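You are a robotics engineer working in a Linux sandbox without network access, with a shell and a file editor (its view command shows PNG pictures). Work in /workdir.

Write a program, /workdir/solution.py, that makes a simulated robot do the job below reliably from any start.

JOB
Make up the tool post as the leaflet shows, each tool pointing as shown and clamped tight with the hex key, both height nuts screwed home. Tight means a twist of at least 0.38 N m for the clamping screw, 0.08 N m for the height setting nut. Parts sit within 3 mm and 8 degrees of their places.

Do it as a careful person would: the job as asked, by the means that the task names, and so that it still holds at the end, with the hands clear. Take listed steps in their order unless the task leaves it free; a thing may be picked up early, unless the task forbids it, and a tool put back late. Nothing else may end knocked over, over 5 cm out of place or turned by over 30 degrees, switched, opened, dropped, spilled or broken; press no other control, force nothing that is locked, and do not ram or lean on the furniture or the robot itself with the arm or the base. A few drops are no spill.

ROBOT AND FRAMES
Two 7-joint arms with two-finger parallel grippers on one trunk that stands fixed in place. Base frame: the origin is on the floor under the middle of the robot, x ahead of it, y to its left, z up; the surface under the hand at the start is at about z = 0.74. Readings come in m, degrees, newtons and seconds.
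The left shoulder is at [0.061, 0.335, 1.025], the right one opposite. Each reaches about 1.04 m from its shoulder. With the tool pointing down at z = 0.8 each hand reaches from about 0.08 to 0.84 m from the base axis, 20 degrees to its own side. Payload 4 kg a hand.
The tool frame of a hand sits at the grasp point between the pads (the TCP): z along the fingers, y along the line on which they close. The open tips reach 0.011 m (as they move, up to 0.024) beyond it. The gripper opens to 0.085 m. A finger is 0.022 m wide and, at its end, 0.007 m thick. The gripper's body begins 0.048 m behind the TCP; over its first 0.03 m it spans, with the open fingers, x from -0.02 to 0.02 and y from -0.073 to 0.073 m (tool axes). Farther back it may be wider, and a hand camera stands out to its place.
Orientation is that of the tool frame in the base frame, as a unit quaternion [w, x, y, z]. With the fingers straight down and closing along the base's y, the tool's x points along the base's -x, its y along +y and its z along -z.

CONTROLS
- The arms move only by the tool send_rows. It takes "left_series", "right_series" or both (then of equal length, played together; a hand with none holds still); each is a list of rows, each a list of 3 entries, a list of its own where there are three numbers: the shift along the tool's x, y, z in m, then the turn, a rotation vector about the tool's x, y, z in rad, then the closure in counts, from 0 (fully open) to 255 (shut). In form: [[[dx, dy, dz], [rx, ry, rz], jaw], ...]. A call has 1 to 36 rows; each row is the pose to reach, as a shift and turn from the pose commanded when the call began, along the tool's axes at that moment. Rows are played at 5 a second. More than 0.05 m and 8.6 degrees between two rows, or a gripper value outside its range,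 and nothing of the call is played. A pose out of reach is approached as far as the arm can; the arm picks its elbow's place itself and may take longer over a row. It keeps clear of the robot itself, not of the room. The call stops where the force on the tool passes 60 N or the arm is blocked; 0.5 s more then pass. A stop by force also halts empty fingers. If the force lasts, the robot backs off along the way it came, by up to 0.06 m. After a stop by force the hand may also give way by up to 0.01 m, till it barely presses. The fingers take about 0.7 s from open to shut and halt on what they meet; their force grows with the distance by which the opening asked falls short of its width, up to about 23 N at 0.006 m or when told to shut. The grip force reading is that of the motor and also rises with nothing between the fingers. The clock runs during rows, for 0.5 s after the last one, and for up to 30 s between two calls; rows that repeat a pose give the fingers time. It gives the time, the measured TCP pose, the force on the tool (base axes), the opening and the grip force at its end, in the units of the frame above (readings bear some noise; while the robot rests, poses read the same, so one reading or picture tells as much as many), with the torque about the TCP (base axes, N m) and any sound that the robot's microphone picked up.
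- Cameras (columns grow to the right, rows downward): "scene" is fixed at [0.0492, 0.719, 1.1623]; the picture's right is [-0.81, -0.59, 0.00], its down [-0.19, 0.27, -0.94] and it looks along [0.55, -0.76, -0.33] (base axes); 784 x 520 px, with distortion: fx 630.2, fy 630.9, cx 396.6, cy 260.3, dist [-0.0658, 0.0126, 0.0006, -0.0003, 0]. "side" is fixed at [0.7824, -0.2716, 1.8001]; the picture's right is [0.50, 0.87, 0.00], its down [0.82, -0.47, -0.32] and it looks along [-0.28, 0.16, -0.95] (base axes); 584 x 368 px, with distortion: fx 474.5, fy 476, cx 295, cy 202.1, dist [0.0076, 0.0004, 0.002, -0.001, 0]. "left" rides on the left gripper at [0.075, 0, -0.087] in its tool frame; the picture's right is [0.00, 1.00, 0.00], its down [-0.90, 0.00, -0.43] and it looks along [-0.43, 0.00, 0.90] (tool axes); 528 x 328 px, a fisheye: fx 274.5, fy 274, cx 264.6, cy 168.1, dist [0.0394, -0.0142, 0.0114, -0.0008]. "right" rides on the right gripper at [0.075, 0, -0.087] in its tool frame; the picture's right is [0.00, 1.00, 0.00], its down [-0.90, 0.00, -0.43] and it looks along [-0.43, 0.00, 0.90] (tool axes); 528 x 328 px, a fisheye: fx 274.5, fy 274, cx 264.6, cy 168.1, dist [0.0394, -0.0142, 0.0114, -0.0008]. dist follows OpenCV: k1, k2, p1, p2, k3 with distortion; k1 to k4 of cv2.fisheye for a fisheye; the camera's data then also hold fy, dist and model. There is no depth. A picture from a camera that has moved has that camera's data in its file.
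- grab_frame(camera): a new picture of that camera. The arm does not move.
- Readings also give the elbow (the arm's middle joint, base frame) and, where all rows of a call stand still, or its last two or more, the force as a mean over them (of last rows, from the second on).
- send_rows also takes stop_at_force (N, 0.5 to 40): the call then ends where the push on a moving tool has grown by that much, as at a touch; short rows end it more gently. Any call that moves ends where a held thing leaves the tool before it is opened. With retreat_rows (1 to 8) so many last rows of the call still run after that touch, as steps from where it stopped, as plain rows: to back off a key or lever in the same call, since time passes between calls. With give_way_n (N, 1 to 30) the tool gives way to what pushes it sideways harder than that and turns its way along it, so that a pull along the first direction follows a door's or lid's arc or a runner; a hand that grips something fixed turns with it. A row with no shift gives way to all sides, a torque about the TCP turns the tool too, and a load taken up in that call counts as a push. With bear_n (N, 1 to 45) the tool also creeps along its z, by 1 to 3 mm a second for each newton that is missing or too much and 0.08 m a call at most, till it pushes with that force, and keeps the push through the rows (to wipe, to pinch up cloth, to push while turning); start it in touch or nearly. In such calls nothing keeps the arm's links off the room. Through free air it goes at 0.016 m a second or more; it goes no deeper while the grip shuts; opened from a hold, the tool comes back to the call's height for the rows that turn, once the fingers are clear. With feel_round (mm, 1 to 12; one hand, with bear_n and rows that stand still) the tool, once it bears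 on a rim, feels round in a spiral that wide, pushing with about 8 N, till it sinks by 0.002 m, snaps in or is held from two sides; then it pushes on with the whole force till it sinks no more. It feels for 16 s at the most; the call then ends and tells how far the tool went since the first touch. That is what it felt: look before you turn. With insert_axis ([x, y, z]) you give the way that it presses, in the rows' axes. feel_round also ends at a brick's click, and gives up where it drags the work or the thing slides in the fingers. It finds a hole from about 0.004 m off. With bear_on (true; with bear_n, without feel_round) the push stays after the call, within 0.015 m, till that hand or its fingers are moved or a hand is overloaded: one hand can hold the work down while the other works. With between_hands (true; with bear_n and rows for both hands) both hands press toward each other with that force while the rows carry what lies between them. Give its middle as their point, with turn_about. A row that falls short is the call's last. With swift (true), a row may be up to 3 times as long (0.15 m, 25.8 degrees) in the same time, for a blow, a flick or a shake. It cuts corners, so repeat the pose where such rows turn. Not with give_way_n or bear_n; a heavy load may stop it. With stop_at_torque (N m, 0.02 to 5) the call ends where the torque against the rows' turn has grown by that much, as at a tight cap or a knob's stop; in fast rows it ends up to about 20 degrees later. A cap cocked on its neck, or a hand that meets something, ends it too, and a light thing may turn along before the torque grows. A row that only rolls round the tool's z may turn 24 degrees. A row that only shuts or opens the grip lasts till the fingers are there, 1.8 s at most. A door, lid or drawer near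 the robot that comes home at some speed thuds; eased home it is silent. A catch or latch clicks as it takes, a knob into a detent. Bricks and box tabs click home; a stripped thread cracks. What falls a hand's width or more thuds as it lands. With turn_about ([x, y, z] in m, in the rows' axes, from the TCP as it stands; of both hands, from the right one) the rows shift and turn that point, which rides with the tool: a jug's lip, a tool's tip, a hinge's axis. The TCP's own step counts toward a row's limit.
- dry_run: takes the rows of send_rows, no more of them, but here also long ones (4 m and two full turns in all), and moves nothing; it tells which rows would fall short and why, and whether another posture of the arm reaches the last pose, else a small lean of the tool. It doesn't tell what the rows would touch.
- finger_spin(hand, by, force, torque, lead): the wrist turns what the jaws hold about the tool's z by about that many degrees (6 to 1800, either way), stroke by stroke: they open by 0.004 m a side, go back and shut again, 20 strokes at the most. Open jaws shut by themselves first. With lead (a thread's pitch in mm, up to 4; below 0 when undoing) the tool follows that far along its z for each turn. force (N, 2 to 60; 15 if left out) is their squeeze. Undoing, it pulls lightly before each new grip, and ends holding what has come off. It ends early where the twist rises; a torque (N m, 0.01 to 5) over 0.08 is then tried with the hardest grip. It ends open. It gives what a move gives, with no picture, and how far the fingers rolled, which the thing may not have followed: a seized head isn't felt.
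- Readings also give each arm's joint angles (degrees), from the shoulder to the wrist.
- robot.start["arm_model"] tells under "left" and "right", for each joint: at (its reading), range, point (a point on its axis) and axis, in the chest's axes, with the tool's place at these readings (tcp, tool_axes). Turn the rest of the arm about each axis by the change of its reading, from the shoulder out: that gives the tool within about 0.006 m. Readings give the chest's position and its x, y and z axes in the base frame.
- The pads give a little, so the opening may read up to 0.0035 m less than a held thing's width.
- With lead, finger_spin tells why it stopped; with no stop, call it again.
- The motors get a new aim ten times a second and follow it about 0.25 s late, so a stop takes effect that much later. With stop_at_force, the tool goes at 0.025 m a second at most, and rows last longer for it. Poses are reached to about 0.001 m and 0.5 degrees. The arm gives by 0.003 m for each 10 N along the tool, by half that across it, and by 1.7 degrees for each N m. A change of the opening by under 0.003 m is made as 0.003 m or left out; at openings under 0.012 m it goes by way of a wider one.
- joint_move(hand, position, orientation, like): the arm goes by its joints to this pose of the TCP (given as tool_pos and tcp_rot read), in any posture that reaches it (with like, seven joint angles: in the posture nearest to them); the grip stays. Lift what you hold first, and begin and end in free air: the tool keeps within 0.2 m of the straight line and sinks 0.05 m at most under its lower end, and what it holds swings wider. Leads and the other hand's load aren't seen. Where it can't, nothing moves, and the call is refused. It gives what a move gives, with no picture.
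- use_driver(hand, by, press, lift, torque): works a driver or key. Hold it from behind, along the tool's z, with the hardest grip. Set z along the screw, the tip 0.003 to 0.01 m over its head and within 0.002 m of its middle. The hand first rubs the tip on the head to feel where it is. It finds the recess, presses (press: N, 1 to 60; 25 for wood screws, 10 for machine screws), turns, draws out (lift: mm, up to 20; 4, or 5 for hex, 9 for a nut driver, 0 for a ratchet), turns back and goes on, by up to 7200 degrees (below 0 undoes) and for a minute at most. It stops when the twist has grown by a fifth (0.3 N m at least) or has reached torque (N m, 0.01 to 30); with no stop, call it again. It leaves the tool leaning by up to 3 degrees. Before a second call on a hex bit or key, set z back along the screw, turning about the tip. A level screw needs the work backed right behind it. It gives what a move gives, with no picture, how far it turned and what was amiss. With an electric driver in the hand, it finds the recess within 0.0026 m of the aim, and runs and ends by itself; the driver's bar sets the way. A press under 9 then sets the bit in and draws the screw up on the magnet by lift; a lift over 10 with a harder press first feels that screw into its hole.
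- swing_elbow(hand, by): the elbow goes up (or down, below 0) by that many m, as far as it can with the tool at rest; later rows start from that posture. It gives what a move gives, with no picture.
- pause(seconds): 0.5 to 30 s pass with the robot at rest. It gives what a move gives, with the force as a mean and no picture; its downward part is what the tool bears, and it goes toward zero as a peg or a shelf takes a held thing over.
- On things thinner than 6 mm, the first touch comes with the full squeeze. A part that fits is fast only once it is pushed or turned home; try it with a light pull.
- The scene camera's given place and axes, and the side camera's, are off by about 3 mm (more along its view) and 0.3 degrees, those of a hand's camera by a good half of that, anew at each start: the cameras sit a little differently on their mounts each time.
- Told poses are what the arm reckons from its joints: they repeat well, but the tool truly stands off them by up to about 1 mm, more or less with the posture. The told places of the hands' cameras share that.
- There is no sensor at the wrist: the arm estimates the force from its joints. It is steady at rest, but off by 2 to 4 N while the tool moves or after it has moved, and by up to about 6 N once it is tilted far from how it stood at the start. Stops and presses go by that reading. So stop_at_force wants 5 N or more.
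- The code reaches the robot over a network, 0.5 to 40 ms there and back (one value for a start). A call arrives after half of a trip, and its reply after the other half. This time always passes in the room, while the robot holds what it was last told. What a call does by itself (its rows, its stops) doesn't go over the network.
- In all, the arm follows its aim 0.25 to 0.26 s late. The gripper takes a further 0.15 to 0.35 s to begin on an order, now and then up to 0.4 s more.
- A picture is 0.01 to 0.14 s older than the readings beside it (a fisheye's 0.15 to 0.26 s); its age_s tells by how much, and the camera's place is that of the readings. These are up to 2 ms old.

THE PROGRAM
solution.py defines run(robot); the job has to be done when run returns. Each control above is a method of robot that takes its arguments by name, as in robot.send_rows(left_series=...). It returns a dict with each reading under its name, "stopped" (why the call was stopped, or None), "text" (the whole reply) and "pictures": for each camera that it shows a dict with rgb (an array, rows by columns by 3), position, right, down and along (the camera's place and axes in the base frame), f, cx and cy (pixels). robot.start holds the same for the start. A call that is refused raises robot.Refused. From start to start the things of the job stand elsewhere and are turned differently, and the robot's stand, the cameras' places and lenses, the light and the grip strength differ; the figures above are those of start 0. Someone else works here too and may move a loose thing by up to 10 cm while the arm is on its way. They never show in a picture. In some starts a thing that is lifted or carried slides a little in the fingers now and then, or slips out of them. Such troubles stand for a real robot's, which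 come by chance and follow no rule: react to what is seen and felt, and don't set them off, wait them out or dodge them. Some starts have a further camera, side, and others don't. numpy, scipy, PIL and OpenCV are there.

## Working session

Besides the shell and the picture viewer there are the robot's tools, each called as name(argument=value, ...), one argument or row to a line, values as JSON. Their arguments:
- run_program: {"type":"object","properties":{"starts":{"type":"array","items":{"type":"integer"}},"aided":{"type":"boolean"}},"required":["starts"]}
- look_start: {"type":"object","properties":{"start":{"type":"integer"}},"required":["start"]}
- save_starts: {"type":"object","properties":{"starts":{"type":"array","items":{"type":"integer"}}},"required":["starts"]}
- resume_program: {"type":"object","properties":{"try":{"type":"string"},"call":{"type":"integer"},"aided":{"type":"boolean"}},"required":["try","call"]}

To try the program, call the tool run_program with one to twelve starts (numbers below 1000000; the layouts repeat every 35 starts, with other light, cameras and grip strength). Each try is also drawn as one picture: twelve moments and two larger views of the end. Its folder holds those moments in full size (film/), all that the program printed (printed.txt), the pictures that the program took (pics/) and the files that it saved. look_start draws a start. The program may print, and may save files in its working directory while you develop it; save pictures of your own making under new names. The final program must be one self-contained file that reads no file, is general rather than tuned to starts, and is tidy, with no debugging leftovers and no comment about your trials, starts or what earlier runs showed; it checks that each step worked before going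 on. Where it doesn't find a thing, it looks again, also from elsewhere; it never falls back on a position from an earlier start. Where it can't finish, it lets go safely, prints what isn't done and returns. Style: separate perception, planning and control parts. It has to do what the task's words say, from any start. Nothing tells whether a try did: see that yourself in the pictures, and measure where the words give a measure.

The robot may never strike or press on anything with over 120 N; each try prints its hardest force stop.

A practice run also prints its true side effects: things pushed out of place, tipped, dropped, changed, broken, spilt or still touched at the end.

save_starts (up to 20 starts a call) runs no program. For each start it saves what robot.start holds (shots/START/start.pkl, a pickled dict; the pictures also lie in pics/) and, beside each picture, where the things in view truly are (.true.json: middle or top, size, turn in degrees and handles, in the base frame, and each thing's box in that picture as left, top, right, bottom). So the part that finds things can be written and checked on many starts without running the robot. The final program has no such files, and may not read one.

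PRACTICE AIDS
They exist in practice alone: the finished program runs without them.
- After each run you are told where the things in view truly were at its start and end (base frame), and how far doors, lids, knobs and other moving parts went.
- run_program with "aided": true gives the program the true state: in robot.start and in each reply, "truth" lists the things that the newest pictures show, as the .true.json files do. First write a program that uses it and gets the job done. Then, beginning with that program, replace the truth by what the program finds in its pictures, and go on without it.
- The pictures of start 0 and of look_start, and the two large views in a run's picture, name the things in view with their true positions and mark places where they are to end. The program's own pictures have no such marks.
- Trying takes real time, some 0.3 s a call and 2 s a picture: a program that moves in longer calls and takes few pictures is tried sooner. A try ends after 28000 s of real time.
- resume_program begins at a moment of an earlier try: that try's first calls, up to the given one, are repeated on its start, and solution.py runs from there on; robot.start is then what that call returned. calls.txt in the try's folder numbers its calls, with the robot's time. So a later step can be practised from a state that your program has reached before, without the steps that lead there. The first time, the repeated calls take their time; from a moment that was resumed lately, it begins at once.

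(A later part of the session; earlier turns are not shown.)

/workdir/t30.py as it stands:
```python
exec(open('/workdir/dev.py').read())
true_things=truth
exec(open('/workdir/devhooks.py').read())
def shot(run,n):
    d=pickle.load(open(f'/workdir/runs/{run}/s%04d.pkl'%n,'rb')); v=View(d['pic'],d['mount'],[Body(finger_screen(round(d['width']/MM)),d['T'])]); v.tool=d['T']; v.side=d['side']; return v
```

```bash
cd /workdir; cat src/46_plan.py src/42_terrain.py
```

```text
def labellings(kind, T):
    """The poses that stand for the same lie of a part; those of a turned part start with its y axis level."""
    if kind.tints is not SILVER:
        return T @ np.array(kind.twins)
    if kind.round or abs(T[2, 2]) < 0.8:
        T = T @ pose(rotation=rot(Z, heading(T[2, :3])))
    return T @ np.array([pose(rotation=rot(Z, a)) for a in range(0, 360, 30 if kind.round else 60)])


@functools.cache
def hands_apart(first, second):
    """Whether two hands can hold a part at once in these grasps, and each can come and go."""
    points = thin(np.vstack(hand_points(round(first.width / MM) + 14)), 0.006)
    shape = hand_shape(round(second.width / MM) + 14)
    return all(shape.depth(apply(pose(b * Z) @ inverse(second.T) @ first.T @ pose(-a * Z), points)).min() > 0.006
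               for a, b in ((0, 0), (0.03, 0), (0, 0.03), (0.06, 0), (0, 0.06)))


def meeting(giver, first, taker, second, terrain):
    """The cost of a hand-over, and the pose above the bench at which the part goes most easily from one grasp to the other."""
    if not hands_apart(first, second):
        return np.inf, None
    across = giver.sign * (second.T - first.T)[:3, 2]
    middle = (first.T + second.T)[:3, 3] / 2
    angles = np.array(list(itertools.product(range(0, 360, 15), (0, -20, 20), (0, -25, 25))))
    rotations = Rotation.from_euler('yxz', angles, degrees=True).as_matrix() @ frame(Y, X) @ frame(across, [3, 5, 7]).T
    poses = np.array([pose([terrain.front + 0.11, 0, terrain.bench + 0.22] - R @ middle, R) for R in rotations])
    costs = (angles[:, 1:] ** 2).sum(1) / 2000
    for arm, grasp in ((giver, first), (taker, second)):
        tools = poses @ grasp.T
        costs = costs + arm.reach.strain(tools) + arm.reach.strain(tools @ pose(-0.06 * Z))
        costs[(tools[:, 2, 2] > 0.05) | (arm.sign * tools[:, 1, 2] > -0.3)] = np.inf
    hands = np.vstack([apply(grasp.T, hand_points(round(grasp.width / MM) + 14)[1]) for grasp in (first, second)])
    return next(((costs[k], poses[k]) for k in np.argsort(costs)[:40] if terrain.gap(apply(poses[k], hands), 12) > 0.025),
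                (np.inf, None))


class Goal:
    """Poses at any of which a part is wanted, and the grasps that may bring it there, with their leads.

    It comes by way of a place shifted by `via`, and with the given arm, if any.
    """

    def __init__(self, places, leads, via=0.025 * Z, arm=None):
        self.places, self.leads, self.via, self.arm = places, leads, via, arm


def fitting_leads(kind):
    return {grasp: grasp.lead for grasp in GRASPS[kind] if grasp.lead is not None}


def resting_leads(kind):
    return dict.fromkeys(GRASPS[kind], np.eye(4))


Step = collections.namedtuple('Step', 'action arm grasp T')


class Planner:
    """The cheapest chain of picking, putting down and handing over that takes a part to its goal.

    The graph's nodes are holds (an arm and a grasp) and stands (the part's pose now, its places, and its rests). Its
    edges start with hopeful costs, and are checked for room only once a shortest path runs over them.
    """

    PUT, PASS = 5.0, 6.0

    def __init__(self, arms, terrain, part, goal, rests):
        self.terrain, self.kind, self.goal, self.failures = terrain, part.kind, goal, part.failures
        self.holds = [(arm, grasp) for arm in arms for grasp in GRASPS[part.kind]]
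        self.stands = [part.T, *goal.places, *rests]
        self.first_spot = 1 + len(goal.places)
        self.twins = np.array([labellings(part.kind, T) for T in self.stands])
        self.twins[1:self.first_spot] = np.array(goal.places)[:, None]
        self.strains = np.array([self._strains(arm, grasp) for arm, grasp in self.holds])
        holder = next((arm for arm in arms if arm.held is part), None)
        self.source = self.holds.index((holder, holder.grasp)) if holder else len(self.holds)
        self.checked = {}

    def _tools(self, grasp, stand):
        lead = self.goal.leads.get(grasp, np.eye(4)) if 0 < stand < self.first_spot else np.eye(4)
        return self.twins[stand] @ lead @ grasp.T

    def _strains(self, arm, grasp):
        tools = self.twins @ grasp.T
        tools[1:self.first_spot] = [self._tools(grasp, stand) for stand in range(1, self.first_spot)]
        possible = (tools[..., 2, 2] < -0.1) & (abs(tools[..., 2, 1]) < 0.55)
        possible &= self.twins[..., 2, 2] > (0.85 if grasp.hanging else -2)
        possible[1:self.first_spot, 1:] = False
        possible[1:self.first_spot] &= grasp in self.goal.leads and self.goal.arm in (None, arm)
        possible[self.first_spot:] &= tools[self.first_spot:, :, 2, 2] < -0.45
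        before = tools.copy()
        before[..., :3, 3] += 0.035 * Z
        before[1:self.first_spot, :, :3, 3] += self.goal.via - 0.035 * Z
        strains = np.full(possible.shape, np.inf)
        strains[possible] = (np.maximum(arm.reach.strain(tools[possible]), arm.reach.strain(before[possible]))
                             + 2 * abs(tools[possible][:, 2, 1]))
        return strains

    def _check_stand(self, hold, stand):
        grasp, tools, best = self.holds[hold][1], self._tools(self.holds[hold][1], stand), (np.inf, None)
        for twin in np.argsort(self.strains[hold, stand]):
            if self.strains[hold, stand, twin] < best[0]:
                cost = self.strains[hold, stand, twin] + self.terrain.crowding(tools[twin], grasp.width, grasp.width + SLACK)
                best = min(best, (cost, self.twins[stand, twin]), key=lambda item: item[0])
        return best

    def _may_pass(self, first, second):
        return (first[0] is not second[0] and np.linalg.norm(first[1].point - second[1].point) > 0.04
                and first[1].T[:3, 2] @ second[1].T[:3, 2] < 0.6 and self.kind in (TOOLS, KEYS))

    def solve(self):
        """The cost and the steps; an infinite cost and no steps if there is no way."""
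        n, m = len(self.holds), len(self.stands)
        tolls, extras = np.full((2, n + m, n + m), np.inf)
        tolls[n:, :n] = [0.01 + grasp.cost + 3 * self.failures[grasp] for _, grasp in self.holds]
        tolls[n + 1:n + self.first_spot] = np.inf
        tolls[:n, n + 1:] = np.where(np.arange(1, m) < self.first_spot, 0.01, self.PUT)
        tolls[:n, :n] = [[self.PASS + b[1].cost if self._may_pass(a, b) else np.inf for b in self.holds] for a in self.holds]
        extras[:n, n:], extras[n:, :n], extras[:n, :n] = self.strains.min(2), self.strains.min(2).T, 0
        for hold, stand in np.argwhere(np.isfinite(extras[:n, n:n + self.first_spot])):
            self._check(hold, n + stand, extras)
        for _ in range(1500):
            costs, before = csgraph.dijkstra(csgraph.csgraph_from_dense(tolls + extras, null_value=np.inf),
                                             indices=self.source, return_predecessors=True)
            path = [n + 1 + costs[n + 1:n + self.first_spot].argmin()]
            if np.isinf(costs[path[0]]):
                break
            while path[0] != self.source:
                path.insert(0, before[path[0]])
            edges = list(zip(path, path[1:]))
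            if not sum(self._check(*sorted(edge), extras) for edge in edges):
                return costs[path[-1]], [self._step(*edge) for edge in edges]
        return np.inf, []

    def _check(self, hold, other, extras):
        """Find the true cost of an edge; tells whether that was still to do."""
        if (hold, other) in self.checked:
            return False
        n = len(self.holds)
        cost, self.checked[hold, other] = (self._check_stand(hold, other - n) if other >= n else
                                           meeting(*self.holds[hold], *self.holds[other], self.terrain))
        extras[hold, other] = extras[other, hold] = cost
        return True

    def _step(self, source, target):
        n = len(self.holds)
        action = 'pick' if source >= n else 'pass' if target < n else 'place' if target < n + self.first_spot else 'put'
        return Step(action, *self.holds[target if target < n else source], self.checked[tuple(sorted((source, target)))])


def push_ways(part, terrain, skin, floor):
    """The ways in which a part can be slid, well behind the bench's front edge: each shift, and the room that it gains."""
    core = np.maximum(skin - 0.0015 * unit(skin - part.middle), floor * Z - X - Y)
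    room = cv2.distanceTransform((terrain.top < floor + 0.003).astype(np.uint8), cv2.DIST_L2, 5).clip(0, 30)
    brink = min(terrain.front + 0.03, skin[:, 0].min())
    for way in map(level, range(0, 360, 15)):
        ends = list(itertools.takewhile(
            lambda d: terrain.gap(core + d * way, 0) > -0.002 and (skin + d * way)[:, 0].min() > brink,
            np.arange(0.004, 0.05, 0.004)))[2:]
        rooms = [terrain.read(room, skin + d * way) for d in ends]
        gains = [r.min() + r.mean() + 50 * d for r, d in zip(rooms, ends)]
        if ends:
            yield (ends[np.argmax(gains)] + 0.004) * way, max(gains)


def plan_push(arms, part, terrain, whole):
    """A short push with the shut fingers that gives a hemmed-in part the most room; None if there is none.

    The terrain is given without the part and with it. Gives the arm, where it starts, the shift, and whether the fingers
    have to drag the part by its top, for want of room beside it.
    """
    skin = apply(part.T, part.shape.skin)
    floor = max(skin[:, 2].min(), np.percentile(terrain.read(terrain.top, skin), 25))
    crown = skin[skin[:, 2] > skin[:, 2].max() - MM].mean(0)
    tips = hand_points(0)[0]
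    tips = tips[tips[:, 2] > (tip_reach(0) - 8) * MM]
    best = (np.inf, None)
    for shift, gain in push_ways(part, terrain, skin, floor):
        way, across = unit(shift), unit(np.cross(Z, shift))
        back = (skin[abs((skin - part.middle) @ across) < 0.008] @ way).min()
        for yaw, lean in itertools.product(range(0, 360, 90), [0 * X, *(0.45 * level(a) for a in range(0, 360, 45))]):
            R = spin(lean) @ rot(Z, heading(way) + yaw) @ DOWN
            points = tips @ R.T
            beside = pose((back - 0.004 - (points @ way).max()) * way + (floor + 0.002 - points[:, 2].min()) * Z
                          + (part.middle - points.mean(0)) @ across * across, R)
            upon = pose(crown + 0.002 * Z - points[points[:, 2] < points[:, 2].min() + MM].mean(0), R)
            for arm, (start, drag) in itertools.product(arms, ((beside, False), (upon, True))):
                path = [shifted(start, t * shift) for t in np.linspace(0, 1, 5)]
                cost = (arm.reach.strain([shifted(start, 0.035 * Z), *path]).max() + np.linalg.norm(lean) + 4 * drag
                        - gain / 4)
                if cost < best[0]:
                    cost += (terrain if drag else whole).crowding(start, 0.0) + max(terrain.crowding(T, 0.0) for T in path)
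                    best = min(best, (cost, (arm, start, shift, drag)), key=lambda item: item[0])
    return best[1]


SLACK = 0.007    # by how much the fingers open beyond a part's width, at the least


@functools.cache
def hand_points(width):
    """Points on the fingers and on the rest of the hand, in the tool frame, at an opening in whole millimetres."""
    shape = hand_shape(width)
    fingers = np.vstack([np.vstack([s.skin(0.0025), s.edges(0.001)[0]]) for s in shape.solids[:4]])
    return fingers, shape.skin[shape.skin[:, 2] < (tip_reach(width) - 33) * MM]


class Terrain:
    """How high things stand over each spot of the bench, plain and widened by some margins."""

    ORIGIN, SIZE, MARGINS = np.array([0.15, -0.75]), (1000, 1500), (0, 1, 3, 6, 12)

    def __init__(self, bodies, bench, front):
        self.bench, self.front = bench, front
        self.top = np.full(self.SIZE, bench, np.float32)
        for body in bodies:
            for solid in body.shape.solids:
                self._raise(solid, body.T)
        self.wide = {m: cv2.dilate(self.top, cv2.getStructuringElement(cv2.MORPH_ELLIPSE, (2 * m + 1,) * 2))
                     for m in self.MARGINS}

    def _raise(self, solid, T):
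        cells = (apply(T, solid.corners)[:, :2] - self.ORIGIN) / MM
        (x0, y0), (x1, y1) = np.clip([cells.min(0), cells.max(0) + 2], 0, self.SIZE).astype(int)
        planes = solid.planes @ inverse(T)
        slope = np.where(abs(planes[:, 2]) < 1e-4, 1e-4, planes[:, 2])
        spots = np.stack(np.meshgrid(np.arange(x0, x1), np.arange(y0, y1), indexing='ij'), -1) * MM + self.ORIGIN
        heights = -(spots @ planes[:, :2].T + planes[:, 3]) / slope
        top, bottom = heights[..., slope > 0].min(-1), heights[..., slope < 0].max(-1)
        self.top[x0:x1, y0:y1] = np.maximum(self.top[x0:x1, y0:y1], np.where(top > bottom, top, 0))

    def read(self, layer, points):
        i, j = np.round((points[..., :2] - self.ORIGIN) / MM).astype(int).reshape(-1, 2).T
        return layer.take(i * self.SIZE[1] + j, mode='clip')

    def gap(self, points, margin):
        """How far the lowest of the points is above the things within so many millimetres of it."""
        return (points[..., 2].ravel() - self.read(self.wide[margin], points)).min()

    def crowding(self, T, *widths):
        """0 if the hand stands free at these openings, more as things come near, infinite if it would touch them."""
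        fingers, hand = (apply(T, np.vstack(p)) for p in zip(*[hand_points(round(w / MM)) for w in widths]))
        if self.gap(fingers, 1) < 0.0006 or self.gap(hand, 3) < 0.003:
            return np.inf
        return (2.0 * (self.gap(fingers, 3) < 0.0006) + 0.5 * (self.gap(fingers, 6) < 0.0006)
                + 2.0 * (self.gap(hand, 6) < 0.005) + 0.5 * (self.gap(hand, 12) < 0.01))

    def free_spots(self, low, high, radius, count):
        """Level spots well apart, on the bench or on a board, with at least so much room about them."""
        (x0, y0), (x1, y1) = np.clip((np.array([low[:2], high[:2]]) - self.ORIGIN) / MM, 0, self.SIZE).astype(int)
        top, spots = self.top[x0:x1, y0:y1], []
        room = np.max([cv2.distanceTransform(np.pad(abs(top - self.bench - floor * MM) < MM, 1).astype(np.uint8),
                                             cv2.DIST_L2, 5)[1:-1, 1:-1] for floor in (0, BOARD_TOP)], 0) * MM
        while len(spots) < count and room.max() > radius:
            i, j = np.unravel_index(room.argmax(), room.shape)
            spots.append(np.r_[self.ORIGIN + np.array([x0 + i, y0 + j]) * MM, top[i, j]])
            cv2.circle(room, (int(j), int(i)), 90, 0, -1)
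        return spots


def load_of(arm, width=None):
    """Points on the hand, also at a new opening, and on what it holds, in the tool frame."""
    hands = [points for w in {arm.width, width or 0.0} for points in hand_points(round(w / MM))]
    return np.vstack([thin(np.vstack(hands), 0.008), apply(arm.grip, arm.held.shape.skin) if arm.held else np.zeros((0, 3))])


def plan_route(arm, goal, terrain, width=None):
    """Legs that take the hand and its load up, over and down to the goal; None if there is no such way."""
    load = load_of(arm, width)
    far = np.linalg.norm((goal - arm.T)[:2, 3]) > 0.06 or np.abs(goal - arm.T)[:3, :3].max() > 0.5
    home = pose([terrain.front + 0.05 if arm.held else 0.42, arm.sign * 0.24, 1.0], rot(Z, arm.sign * 150) @ DOWN)

    def above(T, lowest):
        T = shifted(T, max(0.0, lowest - apply(T, load)[:, 2].min()) * Z)
        for _ in range(8):
            if arm.reach.slack(T) < 0.009:
                T = shifted(T, 0.003 * unit((arm.reach.shoulder - T[:3, 3]) * [1, 1, 0]))
        return T

    for detour, height in itertools.product((False, True), (0.08, 0.11, 0.14, 0.18) if far else (0, 0.04, 0.08, 0.11, 0.14)):
        stops = [above(arm.T, terrain.bench + height), *[home] * detour, above(goal, terrain.bench + height)]
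        roll, clear = arm.roll, True
        for a, b in zip(stops, stops[1:]):
            poses, rolls = arm.reach.line(a, b, roll, 0.015, 8)
            roll = rolls[-1]
            bends = arm.reach.posture(poses)[1]
            clear = (clear and arm.reach.slack(poses).min() > 0.004 and bends.max() < 117 and bends.min() > min(24, bends[0] - 2)
                     and terrain.gap(np.array([apply(T, load) for T in [a, *poses]]), 12) > 0.012)
        if clear:
            return [*stops, goal]
    return None
```

```bash
cd /workdir; cat src/70_crew.py src/90_job.py
```

```text
class Scout:
    """Both arms and what they know: moving about freely, and looking for things."""

    def __init__(self, robot):
        readings = dict(robot.start)
        self.robot, self.arms = robot, [Arm(robot, side, readings) for side in ('left', 'right')]
        self.world, self.searches = World(BENCH), 0

    def other(self, arm):
        return self.arms[arm is self.arms[0]]

    def arm_near(self, point):
        return self.arms[bool(point[1] < 0)]

    def terrain(self, but=()):
        return Terrain(self.world.obstacles([*but, *(arm.held for arm in self.arms)]), BENCH, self.world.front)

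    def park(self, arm):
        """Take a hand aside, and turn its arm over if the shoulder is bent the awkward way."""
        if np.abs(arm.T - arm.stand).max() > 0.02:
            arm.travel(arm.stand, self.terrain())
        joints = arm.reading('joint angles')
        if joints[1] < -3 or abs(joints[0]) > 120:
            arm.untangle()

    def go(self, arm, goal, width=None):
        """Bring one hand to a pose, with the other out of its way."""
        self.park(self.other(arm))
        arm.travel(goal, self.terrain(), width)

    def view_from(self, arm, choices):
        """A picture from the easiest of some poses, given with their costs; None if none is within reach."""
        width = None if arm.held else 0.08
        terrain, load = self.terrain(), load_of(arm, width)
        costs = arm.reach.strain([T for T, _ in choices]) + [cost for _, cost in choices]
        for k in np.argsort(costs)[:np.isfinite(costs).sum()]:
            T = choices[k][0]
            if terrain.gap(apply(T, load), 12) > 0.015 and plan_route(arm, T, terrain, width):
                self.go(arm, T, width)
                return arm.look()
        return None

    def close_views(self, arm, target, count, distance=0.17, facing=None):
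        """Pictures of one spot from places well apart; with `facing`, from that side of it."""
        poses = [(camera_pose(target, azimuth, dip, distance + more), abs(dip - 68) / 60 + 25 * more)
                 for azimuth in range(0, 360, 20) for dip in (45, 55, 65, 75, 90, 105, 120) for more in (0, 0.025, 0.06)]
        if facing is not None:
            poses = [(T, cost + 6 * max(0.0, 0.6 + (T @ CAMERA)[:3, 2] @ facing)) for T, cost in poses]
        views = []
        for _ in range(count):
            turns = abs(arm.reach.posture([T for T, _ in poses])[2] - arm.roll) / 400
            repeats = [sum(3 * max(0, 1 - np.linalg.norm((T @ CAMERA)[:3, 3] - view.eye) / 0.09) for view in views)
                       for T, _ in poses]
            view = self.view_from(arm, [(T, cost + turn + repeat) for (T, cost), turn, repeat in zip(poses, turns, repeats)])
            views += [view] if view else []
        return views

    def overhead_views(self, arm, spots, height):
        views = [self.view_from(arm, [(camera_pose([x, y, BENCH], azimuth, dip, height), abs(dip - 90) / 30 + (azimuth != 180))
                                      for azimuth in (180, 90, 270, 0) for dip in (60, 75, 90, 100, 110, 120)])
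                 for x, y in spots]
        return [view for view in views if view]

    def sweep(self, arm, middle, height=0.28):
        """Pictures from above of the arm's half of the bench."""
        ys = [middle[1] + arm.sign * (0.065 + 0.13 * k) for k in range(4)]
        return self.overhead_views(arm, [(middle[0] - 0.15 + 0.03 * (-1) ** k, y) for k, y in enumerate(ys[::-1])]
                                   + [(middle[0] + 0.05 - 0.03 * (-1) ** k, y) for k, y in enumerate(ys)], height)

    def survey(self):
        """Find the block, the cameras' true seats, the fixtures and the loose parts."""
        world = self.world = World(BENCH)
        for arm in self.arms:
            self.park(arm)
        pictures = [View(picture) for picture in self.robot.start['pictures'].values()]
        middle = spot_block(pictures, BENCH)
        if middle is None:
            middle = spot_block([view for arm in self.arms for view in self.overhead_views(
                arm, [(x, arm.sign * 0.1) for x in (0.5, 0.62)], 0.42)], BENCH)
        if middle is None:
            raise Trouble('the block is not to be seen')
        middle += 0.012 * X
        world.block, world.leaflet = Body(BLOCK, pose(middle)), Body(LEAFLET, pose(middle + 0.1 * X))
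        views, rounds = [], []
        for arm in self.arms:
            arm.mount = np.eye(4)
            views += self.sweep(arm, middle)
            rounds.append([self.view_from(arm, [
                (camera_pose(middle + 0.06 * Z, azimuth + aside, dip, 0.2), abs(aside) / 100 + abs(dip - 70) / 100)
                for dip in (65, 75, 85, 95, 105) for aside in (0, -20, 20)]) for azimuth in (70, 140, 220, 290)])
        if not world.find_block(views, middle):
            raise Trouble('the block is not to be seen')
        for arm, round_ in zip(self.arms, rounds):
            own = [view for view in views if view.arm is arm]
            arm.mount = calibrate(world.block, [view for view in round_ if view] + best_views(own, world.block, 2))
            for view in own:
                view.T = view.told @ arm.mount
        world.home = world.block.T
        world.find_fixtures(views)
        world.parts = world.find_parts(world.lacking(), views, *world.bounds())
        for key in (part for part in world.parts if part.kind is KEYS):
            world.note_key_home(key)
        note('survey', {k.name: n for k, n in world.lacking().items() if n}, len(world.fixtures), world.block.T[:3, 3] / MM)

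    def loose(self):
        return [part for part in self.world.parts if not part.seat and all(arm.held is not part for arm in self.arms)]

    def look_over(self, views, low, high):
        """Between two corners, forget the loose parts that the views do not show, and look for all that are lacking."""
        world = self.world
        for body in world.fixtures:
            if between(body.middle, low, high):
                world.follow_fixture(body, views)
        for part in self.loose():
            others = world.bodies([part])
            if between(part.middle, low, high) and agreement(part, best_views(views, part, 4, others), others)[0] < 0.8 * part.kind.seen:
                note('gone', part.kind.name, part.middle / MM)
                world.parts.remove(part)
        found = world.find_parts(world.lacking(), views, low, high)
        world.parts += found
        note('found', [(p.kind.name, p.middle / MM, round(p.match, 2)) for p in found], {k.name: n for k, n in world.lacking().items() if n})

    def search_near(self, point, radius):
        arm = self.arm_near(point)
        spots = [(point + radius / 2 * level(a))[:2] for a in (45, 135, 225, 315)]
        views = self.overhead_views(arm, spots, 0.16 + radius / 2)
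        views += self.close_views(arm, np.r_[point[:2], BENCH], 2, 0.16 + radius / 2)
        self.look_over(views, point - radius, point + radius)

    def search_all(self):
        """Look over the whole bench again, each time from other places."""
        self.searches += 1
        middle = self.world.home[:3, 3] + 0.04 * level(137 * self.searches)
        self.look_over([view for arm in self.arms for view in self.sweep(arm, middle, 0.23)], *self.world.bounds())

    def look_for(self, part, everywhere):
        """Look for a missing part about its last place. A fitted one that is nowhere else is to be checked again."""
        world = self.world
        known = [p for p in world.parts if p is not part]
        world.parts = list(known)

        def finds():
            return [p for p in self.loose() if p.kind is part.kind and p not in known]

        try:
            self.search_near(part.middle, 0.13)
            if everywhere and not finds():
                self.search_all()
            for found in finds():
                if np.linalg.norm(found.middle - part.middle) < 0.008:
                    found.failures = part.failures
                if part.seat:
                    self.inspect(self.arm_near(found.middle), found)
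        finally:
            if part.seat and not any(found.views for found in finds()):
                world.parts = [p for p in world.parts if p not in finds()] + [part]

    def inspect(self, arm, part):
        """Fit a part to close views; a tool whose insert does not show in them is looked at from both sides too."""
        views, others = self.close_views(arm, part.middle, 2), self.world.bodies([part])
        before = part.middle    # dev
        locate(part, views, others, BENCH)
        if part.kind is TOOLS and part.match > TOOLS.seen and insert_shows(part, views, others) < 0.7:
            across = unit(np.cross(part.T[:3, 0], Z))
            views += [view for sign in BOTH for view in self.close_views(arm, part.middle, 1, facing=sign * across)]
            settle_tool(part, views, others)
            refine(part, views, others, BENCH)
        note('inspect', part.kind.name, (part.middle - before) / MM, part.match, view=views[0], bodies=[part])
        if part.match < part.kind.seen:
            raise Missing(part)
        part.views = views

    def sight(self, view):
        """Take the block's place afresh from a picture by the hand that is to work on it."""
        before = self.world.block.T    # dev
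        found = self.world.track_block(view)
        note('block', (self.world.block.T - before)[:3, 3] / MM, self.world.block.match, view=view, bodies=[self.world.block, *self.world.parts])
        if not found:
            self.find_block_again(self.world.block.T[:3, 3])
            raise Trouble('the block was not where it had been')

    def find_block_again(self, point):
        arm = self.arm_near(point)
        views = self.overhead_views(arm, [(point + [x, y, 0])[:2] for x in (-0.09, 0) for y in (-0.06, 0.06)], 0.3)
        point = spot_block(views, BENCH)
        if point is None or not self.world.find_block(views, point):
            raise Trouble('the block is not to be seen')


class Job(Mover):
    """The leaflet's steps in their order, each tried again when it goes wrong."""

    def steps(self):
        fit = {PLUNGERS: self.fit_plunger, SPINDLES: self.fit_spindle, HOLDERS: self.fit_holder, TOOLS: self.fit_tool,
               SCREWS: self.fit_screw, NUTS: self.fit_nut}
        fitting = [(f'fit {seat.name}', functools.partial(fit[seat.kind], seat)) for seat in SEATS]
        return [('find the things', self.survey), ('draw the block within reach', self.draw_in), *fitting[:-2],
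                *[(f'tighten {seat.name}', functools.partial(self.tighten, seat)) for seat in SCREW_SEATS],
                ('put the key back', self.return_key), *fitting[-2:],
                *[(f'check {seat.name}', functools.partial(self.fit_spindle, seat)) for seat in SPINDLE_SEATS],
                ('put the block back', self.push_back)]

    def attempt(self, name, action, tries=10):
        """Tells whether the action got done."""
        trouble = None
        for failures in range(tries):
            note('STEP', name, failures, job=self)
            try:
                if trouble:
                    self.recover(trouble, failures)
                action()
                return True
            except Trouble as error:
                print(f'{name}: {error}')
                trouble = error
        return False

    def recover(self, trouble, failures):
        if isinstance(trouble, Missing):
            self.presume_seated(trouble.part)
            self.look_for(trouble.part, failures > 1)
        elif failures % 2 == 0 and self.world.home is not None:
            self.empty_hands()
            if failures % 4 == 0:
                self.search_all()

    def empty_hands(self):
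        """Put down what is held; where that fails, it may not sit in the fingers as it is thought to."""
        try:
            for arm in self.arms:
                if arm.held and arm.held.kind is KEYS:
                    self.return_key()
                elif arm.held:
                    self.lay_aside(arm.held)
        except Trouble:
            for arm in self.arms:
                if arm.held:
                    self.set_down(arm)
            raise

    def let_be(self):
        """Put down whatever is held, see that the block is in its place, and take both hands away."""
        if any(arm.held for arm in self.arms):
            self.attempt('put down what is held', self.empty_hands, 2)
        if self.world.home is not None and not any(arm.held for arm in self.arms):
            self.attempt('leave the block in its place', self.push_back, 1)
        for arm in self.arms:
            self.attempt(f'take the {arm.side} hand away', functools.partial(self.park, arm), 2)

    def carry_out(self, first=0):
        steps = self.steps()[first:]
        while steps and self.attempt(*steps[0]):
            steps.pop(0)
        self.let_be()
        print('Not done: ' + ', '.join(name for name, _ in steps) if steps else 'The tool post is made up.')


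def run(robot):
    Job(robot).carry_out()
```

```bash
cd /workdir; cat t34.py | head -70; cat t53.py | head -60; cat p2.sh; ls runs/048_start19/*.state | tail -12; ls runs/048_start19/pics | sed -n '1,3p'; ls runs/048_start19/pics | wc -l
```

```text
exec(open('/workdir/t30.py').read())
def topmap(job, focus=None, half=0.12, name=None):
    t=job.terrain(); c=np.round((focus[:2]-t.ORIGIN)/MM).astype(int); h=int(half/MM)
    top=t.top[c[0]-h:c[0]+h,c[1]-h:c[1]+h][::-1,::-1]
    im=cv2.applyColorMap((np.sqrt(((top-BENCH)/0.09).clip(0,1))*255).astype(np.uint8),cv2.COLORMAP_VIRIDIS)
    return cv2.resize(im,(400,400),interpolation=cv2.INTER_NEAREST)
def why(job,part,goal):
    P=Planner(job.arms, job.terrain([part]), part, goal, job.rests_for(part))
    c,s=P.solve(); print(c,desc(s))
    for h,(arm,g) in enumerate(P.holds):
        if np.isfinite(P.strains[h,0].min()):
            k=P.strains[h,0].argmin(); T=P._tools(g,0)[k]; f,hd=(apply(T,p) for p in hand_points(round(g.width/MM))); f2,hd2=(apply(T,p) for p in hand_points(round(g.width/MM)+7))
            print(arm.side,h%len(GRASPS[part.kind]),g.point*1e3,round(P.strains[h,0,k],2),P._check_stand(h,0)[0],np.round(np.array([P.terrain.gap(f,1),P.terrain.gap(hd,3),P.terrain.gap(f2,1),P.terrain.gap(hd2,3)])*1e3,1))
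def allshots(run,lo=0,hi=99999): return [shot(run,int(f[-8:-4])) for f in sorted(glob.glob(f'runs/{run}/s*.pkl')) if lo<=int(f[-8:-4])<=hi]
__name__='x'
exec(open('/workdir/t52.py').read())
s=open('/workdir/t40.py').read(); exec(s[s.index('def kind_of'):s.index("if __name__")])
if len(sys.argv)>3: exec(open(sys.argv[3]).read())
for run in RUNS[int(sys.argv[1])::int(sys.argv[2])]:
    try: c=survey_case(run)
    except Exception as e: continue
    if not c or c[0].world.home is None: continue
    job,views,T=c; w=job.world; t=time.process_time(); B=w.block.T; w.parts=[]; w.fixtures=[]; old=w.front; w.leaflet=Body(LEAFLET,pose(B[:3,3]+0.1*X))
    ok=w.find_block(views,B[:3,3]+[0.01,0.008,0]); db=np.linalg.norm((w.block.T-B)[:3,3])/MM
    w.find_fixtures(views); w.parts=w.find_parts(w.lacking(),views,*w.bounds())
    print(run,'block',ok,round(db,1),'fix',len(w.fixtures),w.leaflet is not None,'front',round((w.front-old)/MM),'t',round(time.process_time()-t),judge(w.parts,T),flush=True)
#!/bin/bash
cd /workdir; export OMP_NUM_THREADS=1 OPENBLAS_NUM_THREADS=1; s=$1; shift
for i in 0 1; do python3 $s $i 2 "$@" > v/o$i.txt 2>&1 & done; wait; cat v/o[01].txt
runs/048_start19/c0774.state
runs/048_start19/c0791.state
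runs/048_start19/c0848.state
runs/048_start19/c0941.state
runs/048_start19/c1001.state
runs/048_start19/c1060.state
runs/048_start19/c1117.state
runs/048_start19/c1153.state
runs/048_start19/c1170.state
runs/048_start19/c1179.state
runs/048_start19/c1257.state
runs/048_start19/c1429.state
000_left.json
000_left.png
000_right.json
674
```

```bash
cd /workdir; cat src/80_fitting.py; cat src/35_world.py
```

```text
# ======================================================================================================
# The job
# ======================================================================================================

class Seat:
    """The place of a part in the block's frame, as the leaflet shows it; a turn by `period` degrees leaves it the same."""

    def __init__(self, kind, side, position, yaw=0, period=360):
        self.kind, self.side = kind, side
        self.poses = [pose(np.array(position) * MM, rot(Z, yaw + more)) for more in range(0, 360, period)]
        self.T = self.poses[0]
        row = '' if kind is not SCREWS else 'far ' if position[0] > 0 else 'near '
        self.name = f'the {row}{"left" if side > 0 else "right"} {kind.name}'


# Of two screws, that one comes first whose turning drags the tool against the back of its slot.
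SEATS = [*[Seat(PLUNGERS, side, (0, side * 41, 46), -90 * side) for side in BOTH],
         *[Seat(SPINDLES, side, (0, side * 21, 48), 30, 60) for side in BOTH],
         *[Seat(HOLDERS, side, (0, side * 60, 30.3), 90 * side) for side in BOTH],
         *[Seat(TOOLS, side, (side * 8, side * 67.3, 39), 90 - 90 * side) for side in BOTH],
         *[Seat(SCREWS, side, (x, side * 68.5, 52), 0, 30) for side in BOTH for x in (-26 * side, 26 * side)],
         *[Seat(NUTS, side, (0, side * 56, 76.5), 0, 30) for side in BOTH]]
SPINDLE_SEATS, SCREW_SEATS = ([seat for seat in SEATS if seat.kind is kind] for kind in (SPINDLES, SCREWS))

HOLDER_TOP = 30.3 + HOLDER_HEIGHT
SCREW_SINK, NUT_SINK, THREAD = 0.0075, 0.0073, 1.25    # how far each runs down its thread; the pitch in millimetres


class Fitter(Porter):
    """Putting each kind of part in its seat."""

    def place(self, seat):
        return self.world.block.T @ seat.T

    def fetch(self, seat, via, leads=None, height=0.0):
        """Get hold of a part for a seat; gives the arm, and the pose in the block's frame that the part is to take."""
        part = self.spare(seat.kind, self.place(seat)[:3, 3] + seat.side * 0.2 * Y)
        block = self.world.block.T
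        places = [shifted(block @ T, height * Z) for T in seat.poses]
        step = self.bring(part, Goal(places, leads or fitting_leads(seat.kind), block[:3, :3] @ via))
        return step.arm, shifted(inverse(block) @ step.T, -height * Z)

    def line_up(self, arm, T):
        """Bring the held part to a pose in the block's frame, and take a last look at both."""
        self.go(arm, arm.carrying(self.world.block.T @ T))
        view = arm.look()
        self.sight(view)
        self.gauge(arm, view)

    def insert(self, arm, T, out, mouth, depth, spiral, play=0.0015):
        """Slide the held part towards the pose T, against the direction `out` (both in the block's frame).

        It meets its hole at the distance `mouth` from there, and has to get to the distance `depth`.
        """
        self.line_up(arm, shifted(T, (mouth + 0.009) * out))
        place, out = self.world.block.T @ T, self.world.block.T[:3, :3] @ out
        start = arm.carrying(shifted(place, (mouth + 0.003) * out))
        arm.glide(start, step=0.005, rest=2)

        def short():
            return (arm.held.T - place)[:3, 3] @ out - depth

        arm.move(-short() * out, step=0.003, stop_at_force=7)
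        note('insert', (inverse(self.world.block.T) @ arm.held.T)[:3, 3] / MM, short() / MM)
        for _ in range(2):
            if short() > play:
                arm.play([arm.T] * 10, bear_n=8, feel_round=spiral, insert_axis=(-out @ arm.T[:3, :3]).tolist())
                note('felt', (inverse(self.world.block.T) @ arm.held.T)[:3, 3] / MM, short() / MM)
            if short() > play:
                arm.push(shifted(arm.T, -short() * out), 10)
        if short() > play:
            arm.move((mouth + 0.009 - depth - short()) * out, step=0.004)
            raise Trouble(f'the {arm.held.kind.name} did not go in')

    def let_go(self, arm, seat, T, slack=SLACK):
        part = arm.held
        arm.release(slack)
        part.seat, part.T = seat, self.world.block.T @ T
        return part

    def examine(self, arm, part, shift_mm, facing=None, shape=None, spot=None):
        """Look at a fitted part, or at that `shape` of it; gives the view, and its shift from the seat in the block's frame."""
        views = self.close_views(arm, part.middle if spot is None else apply(part.T, spot), 1, 0.16, facing)
        if not views:
            raise Trouble(f'the {part.kind.name} cannot be looked at')
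        self.sight(views[0])
        body = Body(shape or part.shape, part.T)
        refit(body, views, shift_mm, 1, self.world.bodies([part]), (6, 4, 2.5, 1.5), slack=0.1)
        part.T, part.match = body.T, body.match
        error = (inverse(self.world.block.T) @ part.T - part.seat.T)[:3, 3]
        note('examine', error / MM, part.match, view=views[0], bodies=[body, *self.world.bodies([part])])
        return views[0], error

    def fitted(self, seat):
        return next((part for part in self.world.parts if part.seat is seat), None)

    def presume_seated(self, part):
        """A part that has left the fingers at its seat may have dropped into it."""
        seat = next((seat for seat in SEATS if seat.kind is part.kind and not self.fitted(seat)), None)
        if seat and not part.seat and np.linalg.norm((part.T - self.place(seat))[:2, 3]) < 0.015:
            part.seat, part.T = seat, self.place(seat)

    def fit_plunger(self, seat):
        out = seat.side * Y
        if not self.fitted(seat):
            arm, T = self.fetch(seat, 0.017 * out)
            self.insert(arm, T, out, 0.02, 0.012, 3, play=0.002)
            arm.push(shifted(arm.T, -0.005 * self.world.block.T[:3, :3] @ out), 6, step=0.002)
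            note('deeper', (inverse(self.world.block.T) @ arm.held.T)[:3, 3] / MM, arm.force)
            self.let_go(arm, seat, T)
            arm.move(self.world.block.T[:3, :3] @ out * 0.022)
        self.press_flush(self.fitted(seat))

    def press_flush(self, plunger):
        """Push a plunger home with the side of the shut fingers, and see that it fills its hole."""
        block, side = self.world.block.T, plunger.seat.side
        out, face = side * block[:3, 1], apply(block, np.array([0, side * 50.9, 48]) * MM)
        arm = self.arm_near(face)
        goal = self.upright(arm, face + 0.032 * out, 0, [heading(out), heading(-out)])
        self.go(arm, goal, 0.0)
        proud = arm.push(shifted(goal, -0.023 * out), 8) - 0.002
        note('flush', proud / MM, arm.force)
        arm.glide(goal, step=0.01)
        plunger.T = self.place(plunger.seat)
        view, _ = self.examine(arm, plunger, 0.3, out)
        warmth = view.sample(view.tint, view.project(apply(plunger.T, PLUNGER_FACE))[None])[0, :, 1].mean()
        note('warmth', warmth)
        if warmth < 0.25:
            raise Missing(plunger)
        if proud > 0.0015:
            raise Trouble('the plunger stands proud')

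    def fit_spindle(self, seat):
        arm = self.arm_near(self.place(seat)[:3, 3])
        if not self.fitted(seat):
            arm, T = self.fetch(seat, 0.035 * Z)
            self.insert(arm, T, Z, 0.0276, arm.grasp.lead[2, 3], 3, play=0.002)
            self.let_go(arm, seat, T)
            arm.move(0.03 * Z)
        spindle = self.fitted(seat)
        view, _ = self.examine(arm, spindle, 1, Z)
        if spindle.match < 0.3:
            raise Missing(spindle)
        if self.fitted(SEATS[-1]) and FORCE: self.square_up(spindle)    # dev
        if abs(find_turn(view, self.place(seat))) > 3.5:
            self.square_up(spindle)

    def square_up(self, spindle):
        """Feel for the flats of a spindle's head, and turn them as the leaflet shows."""
        place = self.place(spindle.seat)
        arm = self.arm_near(place[:3, 3])
        square = self.upright(arm, apply(place, 0.037 * Z), 0.021, [heading(place[:3, 0]) + a for a in range(0, 360, 60)], [spindle])
        self.go(arm, shifted(square, 0.02 * Z), 0.021)
        arm.push(square, 10)
        for turn in (0, 16, -16, 30, 8, -8, 23, -23):
            arm.glide(turned(square, rot(Z, turn), square[:3, 3]))
            arm.set_jaw(SHUT)
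            on_flats = 0.012 < arm.width < 0.0146
            note('square', turn, arm.width / MM)
            if on_flats:
                arm.glide(square, turn=4, rest=2)
            arm.set_jaw(jaw_for(0.021))
            if on_flats:
                break
        arm.move(0.02 * Z)
        if not on_flats:
            raise Trouble('the spindle could not be turned square')

    def fit_holder(self, seat):
        if not self.fitted(seat):
            arm, T = self.fetch(seat, 0.047 * Z)
            self.insert(arm, T, Z, 0.0457, 0.006, 3, play=0.003)
            self.let_go(arm, seat, T, 0.01)
            arm.move(0.02 * Z)
        stud = apply(self.place(seat), np.array([STUD_X, 0, 55]) * MM)
        height = self.feel_height(self.arm_near(stud), stud, 12)
        if height < -0.003:
            raise Missing(self.fitted(seat))
        if height > 0.002:
            raise Trouble('the holder has not slid home')

    def fit_tool(self, seat):
        if not self.fitted(seat):
            self.slot_tool(seat)
        tool = self.fitted(seat)
        arm = self.arm_near(self.place(seat)[:3, 3])
        beyond = -0.5 * MM
        for play in (0.0022, 0.0025, 0.0028):
            self.nudge_tool(arm, tool, beyond)
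            view, error = self.examine(arm, tool, (2.5, 1.5, 0.3), Z, TOOL_ENDS, INSERT[0])
            note('insert shows', insert_shows(tool, [view], ()))
            if tool.match < 0.3 or insert_shows(tool, [view], ()) < 0:
                raise Missing(tool)
            if np.linalg.norm(error) < play:
                return
            beyond += np.clip(-error[0] - 1.5 * MM, 0, 2 * MM)
        raise Trouble('the tool does not lie in its place')

    def bed_tool(self, arm, T):
        """Press the held tool on its holder's top, which lays it level in the fingers and tells how high it hangs."""
        along = arm.grasp.point[0] * X
        bed = pose(np.array([-30, np.sign(T[1, 3]) * 71, HOLDER_TOP]) * MM, T[:3, :3]) @ pose(-along)
        self.go(arm, self.world.block.T @ shifted(bed, 0.035 * Z) @ arm.grasp.T)
        view = arm.look()
        self.sight(view)
        self.gauge(arm, view)
        bed = self.world.block.T @ bed
        slid = apply(arm.grasp.T @ arm.grip, arm.grasp.point)[0] - along[0]
        arm.glide(shifted(bed @ arm.grasp.T, 0.012 * Z), step=0.008)
        left = arm.push(shifted(bed @ arm.grasp.T, -0.004 * Z), 8, step=0.003)
        note('bed', left / MM - 4, slid / MM, arm.force)
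        rise = arm.T[2, 3] - (bed @ arm.grasp.T)[2, 3]
        arm.grip = arm.first_grip = inverse(arm.grasp.T) @ pose([slid, 0, -rise])
        arm.move(0.004 * Z, step=0.002)
        if not 0.002 < left < 0.009:
            arm.move(0.03 * Z)
            self.lay_aside(arm.held)
            raise Trouble('the tool has slid in the fingers')
        return slid

    def slot_tool(self, seat):
        """Swing a tool sideways into its slot, held towards the end that faces the robot; that end goes in first."""
        end = -seat.side
        leads = {grasp: lead for grasp, lead in fitting_leads(TOOLS).items() if grasp.point[0] * end > 0}
        arm, T = self.fetch(seat, np.array([32, seat.side * 8, 63]) * MM, leads)
        slid = self.bed_tool(arm, T)
        lead = shifted(arm.grasp.lead, slid * X)
        pivot = (0.042 * end - 0.008 - lead[0, 3]) * X

        def aside(out, yaw, rise=0.0):
            swung = shifted(lead @ turned(np.eye(4), rot(Z, -end * yaw), pivot), np.array([0, out, rise]) * MM)
            return arm.carrying(self.world.block.T @ T @ swung)

        width, clear = arm.width, aside(21, 8, 32)
        arm.glide(clear, step=0.008, turn=3)
        for rise in (0, 0.9, -0.9):
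            arm.glide(aside(19, 8, rise), step=0.008, rest=2)
            left = arm.push(aside(9, 8, rise), 9)
            if left < 0.002:
                left = arm.push(aside(-0.3, -0.7, rise), 9)
            note('slot', rise, left / MM, (inverse(self.world.block.T) @ arm.held.T)[:3, 3] / MM, arm.width / MM, arm.force)
            if arm.distance(aside(-0.3, -0.7, rise)) < 0.002 and arm.width < width + 0.0006:
                self.let_go(arm, seat, T @ pose(lead[0, 3] * X))
                arm.move(0.035 * Z)
                return
            arm.glide(aside(19, 8, rise), step=0.005)
        arm.glide(clear, step=0.008)
        raise Trouble('the tool did not go into its slot')

    def nudge_tool(self, arm, tool, beyond):
        """Push a tool along its slot, away from the robot, to its place or a little beyond.

        Its square end is pushed with the shut fingers, steering it against the back of the slot; its point is caught in
        a gap between them.
        """
        block, seat = self.world.block.T, tool.seat
        end, y, gap, steer = (-45.8, 67.8, 0.0, -3) if seat.side > 0 else (-56.8, -67.5, 0.005, 0)
        behind, way = max(0.0, (seat.T - inverse(block) @ tool.T)[0, 3]), block[:3, :3] @ level(steer)
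        edge = block @ pose(np.array([end, y, 44]) * MM + beyond * X, rot(Z, steer) @ rot(Y, -10) @ DOWN)
        edge = edge @ pose(np.array([11, 0, -tip_reach(0)]) * MM)
        goal, back = min([edge, edge @ pose(rotation=rot(Z, 180))], key=arm.reach.strain), -(behind + 0.011) * way
        self.go(arm, shifted(goal, back + 0.02 * Z), gap)
        if arm.push(shifted(goal, back), 10, step=0.01) < 0.003:
            arm.push(goal, 10)
            tool.T = shifted(self.place(seat), (arm.T - goal)[:3, 3] @ block[:3, 0] * block[:3, 0])
        note('nudged', (arm.T - goal)[:3, 3] / MM, arm.force, arm.width / MM)
        arm.play([shifted(arm.T, -0.008 * way + z * Z) for z in (0, 0.01, 0.025)])

    def fit_screw(self, seat):
        height = None
        if not self.fitted(seat):
            arm, T = self.fetch(seat, 0.017 * Z, height=SCREW_SINK + MM)
            self.insert(arm, T, Z, 0.0157, SCREW_SINK - MM, 2.5, play=0.003)
            self.let_go(arm, seat, T)
            height = SCREW_SINK
        self.run_down(self.fitted(seat), height, 0.0045, lead=1.0)

    def fit_nut(self, seat):
        height = None
        if not self.fitted(seat):
            arm, T = self.fetch(seat, 0.013 * Z, height=NUT_SINK)
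            self.start_nut(arm, T)
            self.let_go(arm, seat, T)
            height = NUT_SINK - MM
        self.run_down(self.fitted(seat), height, 0.007, lead=THREAD, torque=0.17)

    def start_nut(self, arm, T):
        """Set the held nut on its stud and turn it until the thread holds against a light pull."""
        self.line_up(arm, shifted(T, 0.02 * Z))
        place = self.world.block.T @ T
        for _ in range(3):
            goal = arm.carrying(shifted(place, (NUT_SINK + 0.005) * Z))
            arm.glide(goal, step=0.005)
            arm.play([turned(goal, rot(Z, turn), place[:3, 3]) for turn in np.linspace(0, arm.roll + 150, 36)[1:]])
            arm.move(-0.007 * Z, step=0.002, stop_at_force=6)
            start = arm.T
            arm.play([shifted(turned(start, rot(Z, -8 * k), place[:3, 3]), 1.3 * MM * max(0.0, 1 - k / 18) * level(50 * k))
                      for k in range(1, 37)], bear_n=5)
            seated, before = arm.T, arm.force
            arm.move(0.004 * Z, step=0.001, stop_at_force=7)
            rise = arm.T[2, 3] - seated[2, 3]
            note('nut', (inverse(self.world.block.T) @ seated @ arm.grip)[:3, 3] / MM, rise / MM, before, arm.force)
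            if rise < 0.003:
                return
            arm.move(0.012 * Z)
            self.gauge(arm)
        raise Trouble('the nut did not catch its thread')

    def run_down(self, part, height, depth, **options):
        """Spin a screw or a nut down with the finger tips, `depth` below its top, until it bears.

        `height` is how far it has to go, if that is known.
        """
        width, length = GRASPS[part.kind][0].width + SLACK, part.shape.corners[:, 2].max()
        for _ in range(4):
            top, stopped = apply(self.place(part.seat), length * Z), None
            arm = self.arm_near(top)
            if height is not None:
                grip = self.upright(arm, top + (height - depth) * Z, width, but=[part])
                there = [a for a in self.arms if angle(a.T[:3, 2], -Z) < 5 and a.distance(grip) < 0.004]
                if there:
                    arm = there[0]
                else:
                    self.go(arm, shifted(grip, 0.02 * Z), width)
                    self.sight(arm.look())
                    top, before = apply(self.place(part.seat), length * Z), top
                    arm.push(shifted(grip, top - before), 8)
                stopped = any(arm.twirl(1500, **options) for _ in range(4))
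                arm.move(0.02 * Z)
            height = self.feel_height(arm, top)
            if height < -0.003:
                raise Missing(part)
            if stopped and height < 0.0015:
                return
        raise Trouble(f'the {part.kind.name} did not run down its thread')


class World:
    """What is known of the bench and the things on it."""

    def __init__(self, bench):
        self.bench, self.front = bench, None
        self.block, self.leaflet, self.fixtures, self.parts = None, None, [], []
        self.home = None        # where the block stood at first
        self.key_home = None    # where the key belongs

    def lacking(self):
        return {kind: kind.count - sum(part.kind is kind for part in self.parts) for kind in KINDS}

    def bounds(self):
        """The corners of the part of the bench that belongs to the job."""
        return self.home[:3, 3] - [0.3, 0.55, 0], self.home[:3, 3] + [0.26, 0.55, 0]

    def move_block(self, T):
        for part in self.parts:
            if part.seat:
                part.T = T @ inverse(self.block.T) @ part.T
        self.block.T = T

    def track_block(self, view):
        """Follow small moves of the block; tells whether the picture shows it."""
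        block = Body(BLOCK, self.block.T)
        refit(block, [view], (2, 2, 0.01), (0.01, 0.01, 1), self.parts, (6, 4, 2.5, 1.5), slack=0.2)
        self.block.match = block.match
        if block.match > 0.45:
            self.move_block(block.T)
        return block.match > 0.45

    @property
    def rest(self):
        return next((body for body in self.fixtures if body.shape is REST), None)

    def note_key_home(self, key):
        """Take the key's pose as its place, unless it has left its rest since it was first seen."""
        if self.key_home is None or self.rest is None or np.linalg.norm(key.middle - self.rest.middle) < 0.028:
            self.key_home = key.T

    def bodies(self, but=()):
        return [b for b in (self.block, *self.fixtures, *self.parts) if b and b not in but]

    def obstacles(self, but=()):
        return self.bodies(but) + ([self.leaflet, Body(LEAFLET_STAND, self.leaflet.T)] if self.leaflet else [])

    def blind_areas(self):
        """The leaflet and the floor before the bench, where no part is to be looked for."""
        areas = [np.array([(self.front + 0.003 - x, y, self.bench) for x, y in ((0, -1), (0, 1), (0.4, 1), (0.4, -1))])]
        if self.leaflet:
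            areas.append(apply(self.leaflet.T, [up * LEAFLET_UP + y * Y for up, y in (
                (-0.002, -0.218), (-0.002, 0.218), (0.3, 0.218), (0.3, -0.218))]))
        return areas

    def around(self, offset, half):
        """Cells of the bench about a spot given from the block."""
        cells = self.block.T[:3, 3] + offset + grid_points((-half, half), (-half, half), 0.003, 0).reshape(-1, 3)
        cells[:, 2] = self.bench
        return cells

    def find_block(self, views, near):
        relief = Relief(views, self.bench, near - 0.16, near + 0.16)
        cells = near + grid_points((-0.04, 0.04), (-0.04, 0.04), 0.002, 0).reshape(-1, 3)
        block = find_fixture(relief, views, BLOCK, cells, range(-30, 31))
        if block:
            self.move_block(shifted(block.T, (self.block.T - block.T)[2, 3] * Z))
        return block is not None

    def find_fixtures(self, views):
        middle = self.block.T[:3, 3]
        relief = Relief(views, self.bench, middle - [0.33, 0.45, 0], middle + [0.2, 0.45, 0], 15)
        self.front = relief.front_edge(middle[0] - 0.2)
        boards = [find_fixture(relief, views, BOARDS[side], self.around([-0.05, side * 0.245, 0], 0.07), range(-25, 26),
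                               [self.block]) for side in BOTH]
        self.fixtures = [board for board in boards if board]
        cells = relief.cells([BOARD_TOP], WOOD, -1)
        cells = cells[(cells[:, 0] > self.front) & outside(cells, self.bodies(), 0.02)]
        rest = find_fixture(relief, views, REST, cells, range(180), self.bodies()) if len(cells) else None
        self.fixtures += [rest] if rest else []
        relief = Relief(views, self.bench, middle - [0, 0.33, 0], middle + [0.35, 0.33, 0])
        self.leaflet = find_fixture(relief, views, LEAFLET, self.around([0.17, 0, 0], 0.1), range(-25, 26), self.bodies())

    def follow_fixture(self, body, views):
        """Take a fixture's place afresh from the views, also if it has been moved."""
        others, middle, yaw = self.bodies([body]), body.T[:3, 3], round(heading(body.T[:3, 0]))
        refit(body, best_views(views, body, 5), (1.5, 1.5, 0.01), (0.01, 0.01, 1), others, (7, 4, 2.5, 1.5))
        if body.match < 0.55:
            cells = middle + grid_points((-0.1, 0.1), (-0.1, 0.1), 0.003, 0).reshape(-1, 3)
            found = find_fixture(Relief(views, self.bench, middle - 0.25, middle + 0.25, 15), views, body.shape, cells,
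                                 range(yaw - 25, yaw + 26), others)
            note('fixture', body.match, found and (found.match, (found.T - body.T)[:3, 3] / MM))
            if found and found.match > body.match + 0.1:
                body.T = found.T

    def find_parts(self, wanted, views, low, high, but=()):
        return find_parts(wanted, views, self.bodies(but), self.bench, np.maximum(low[:2], [self.front, -1]), high,
                          self.blind_areas())


def calibrate(block, views):
    """Fit the block and the camera's seat on the hand to views of the block from several sides."""
    block_moves, seat = Freedom(block.T, (5, 5, 0.7), (0.1, 0.1, 3)), Freedom(None, (1.5, 1.5, 2.5), 0.3)
    adjust([Link(block, view, [block_moves], [seat, Freedom(None, 0.3, 0.03)]) for view in views], (7, 5, 3, 2, 1.5))
    return seat.local
```

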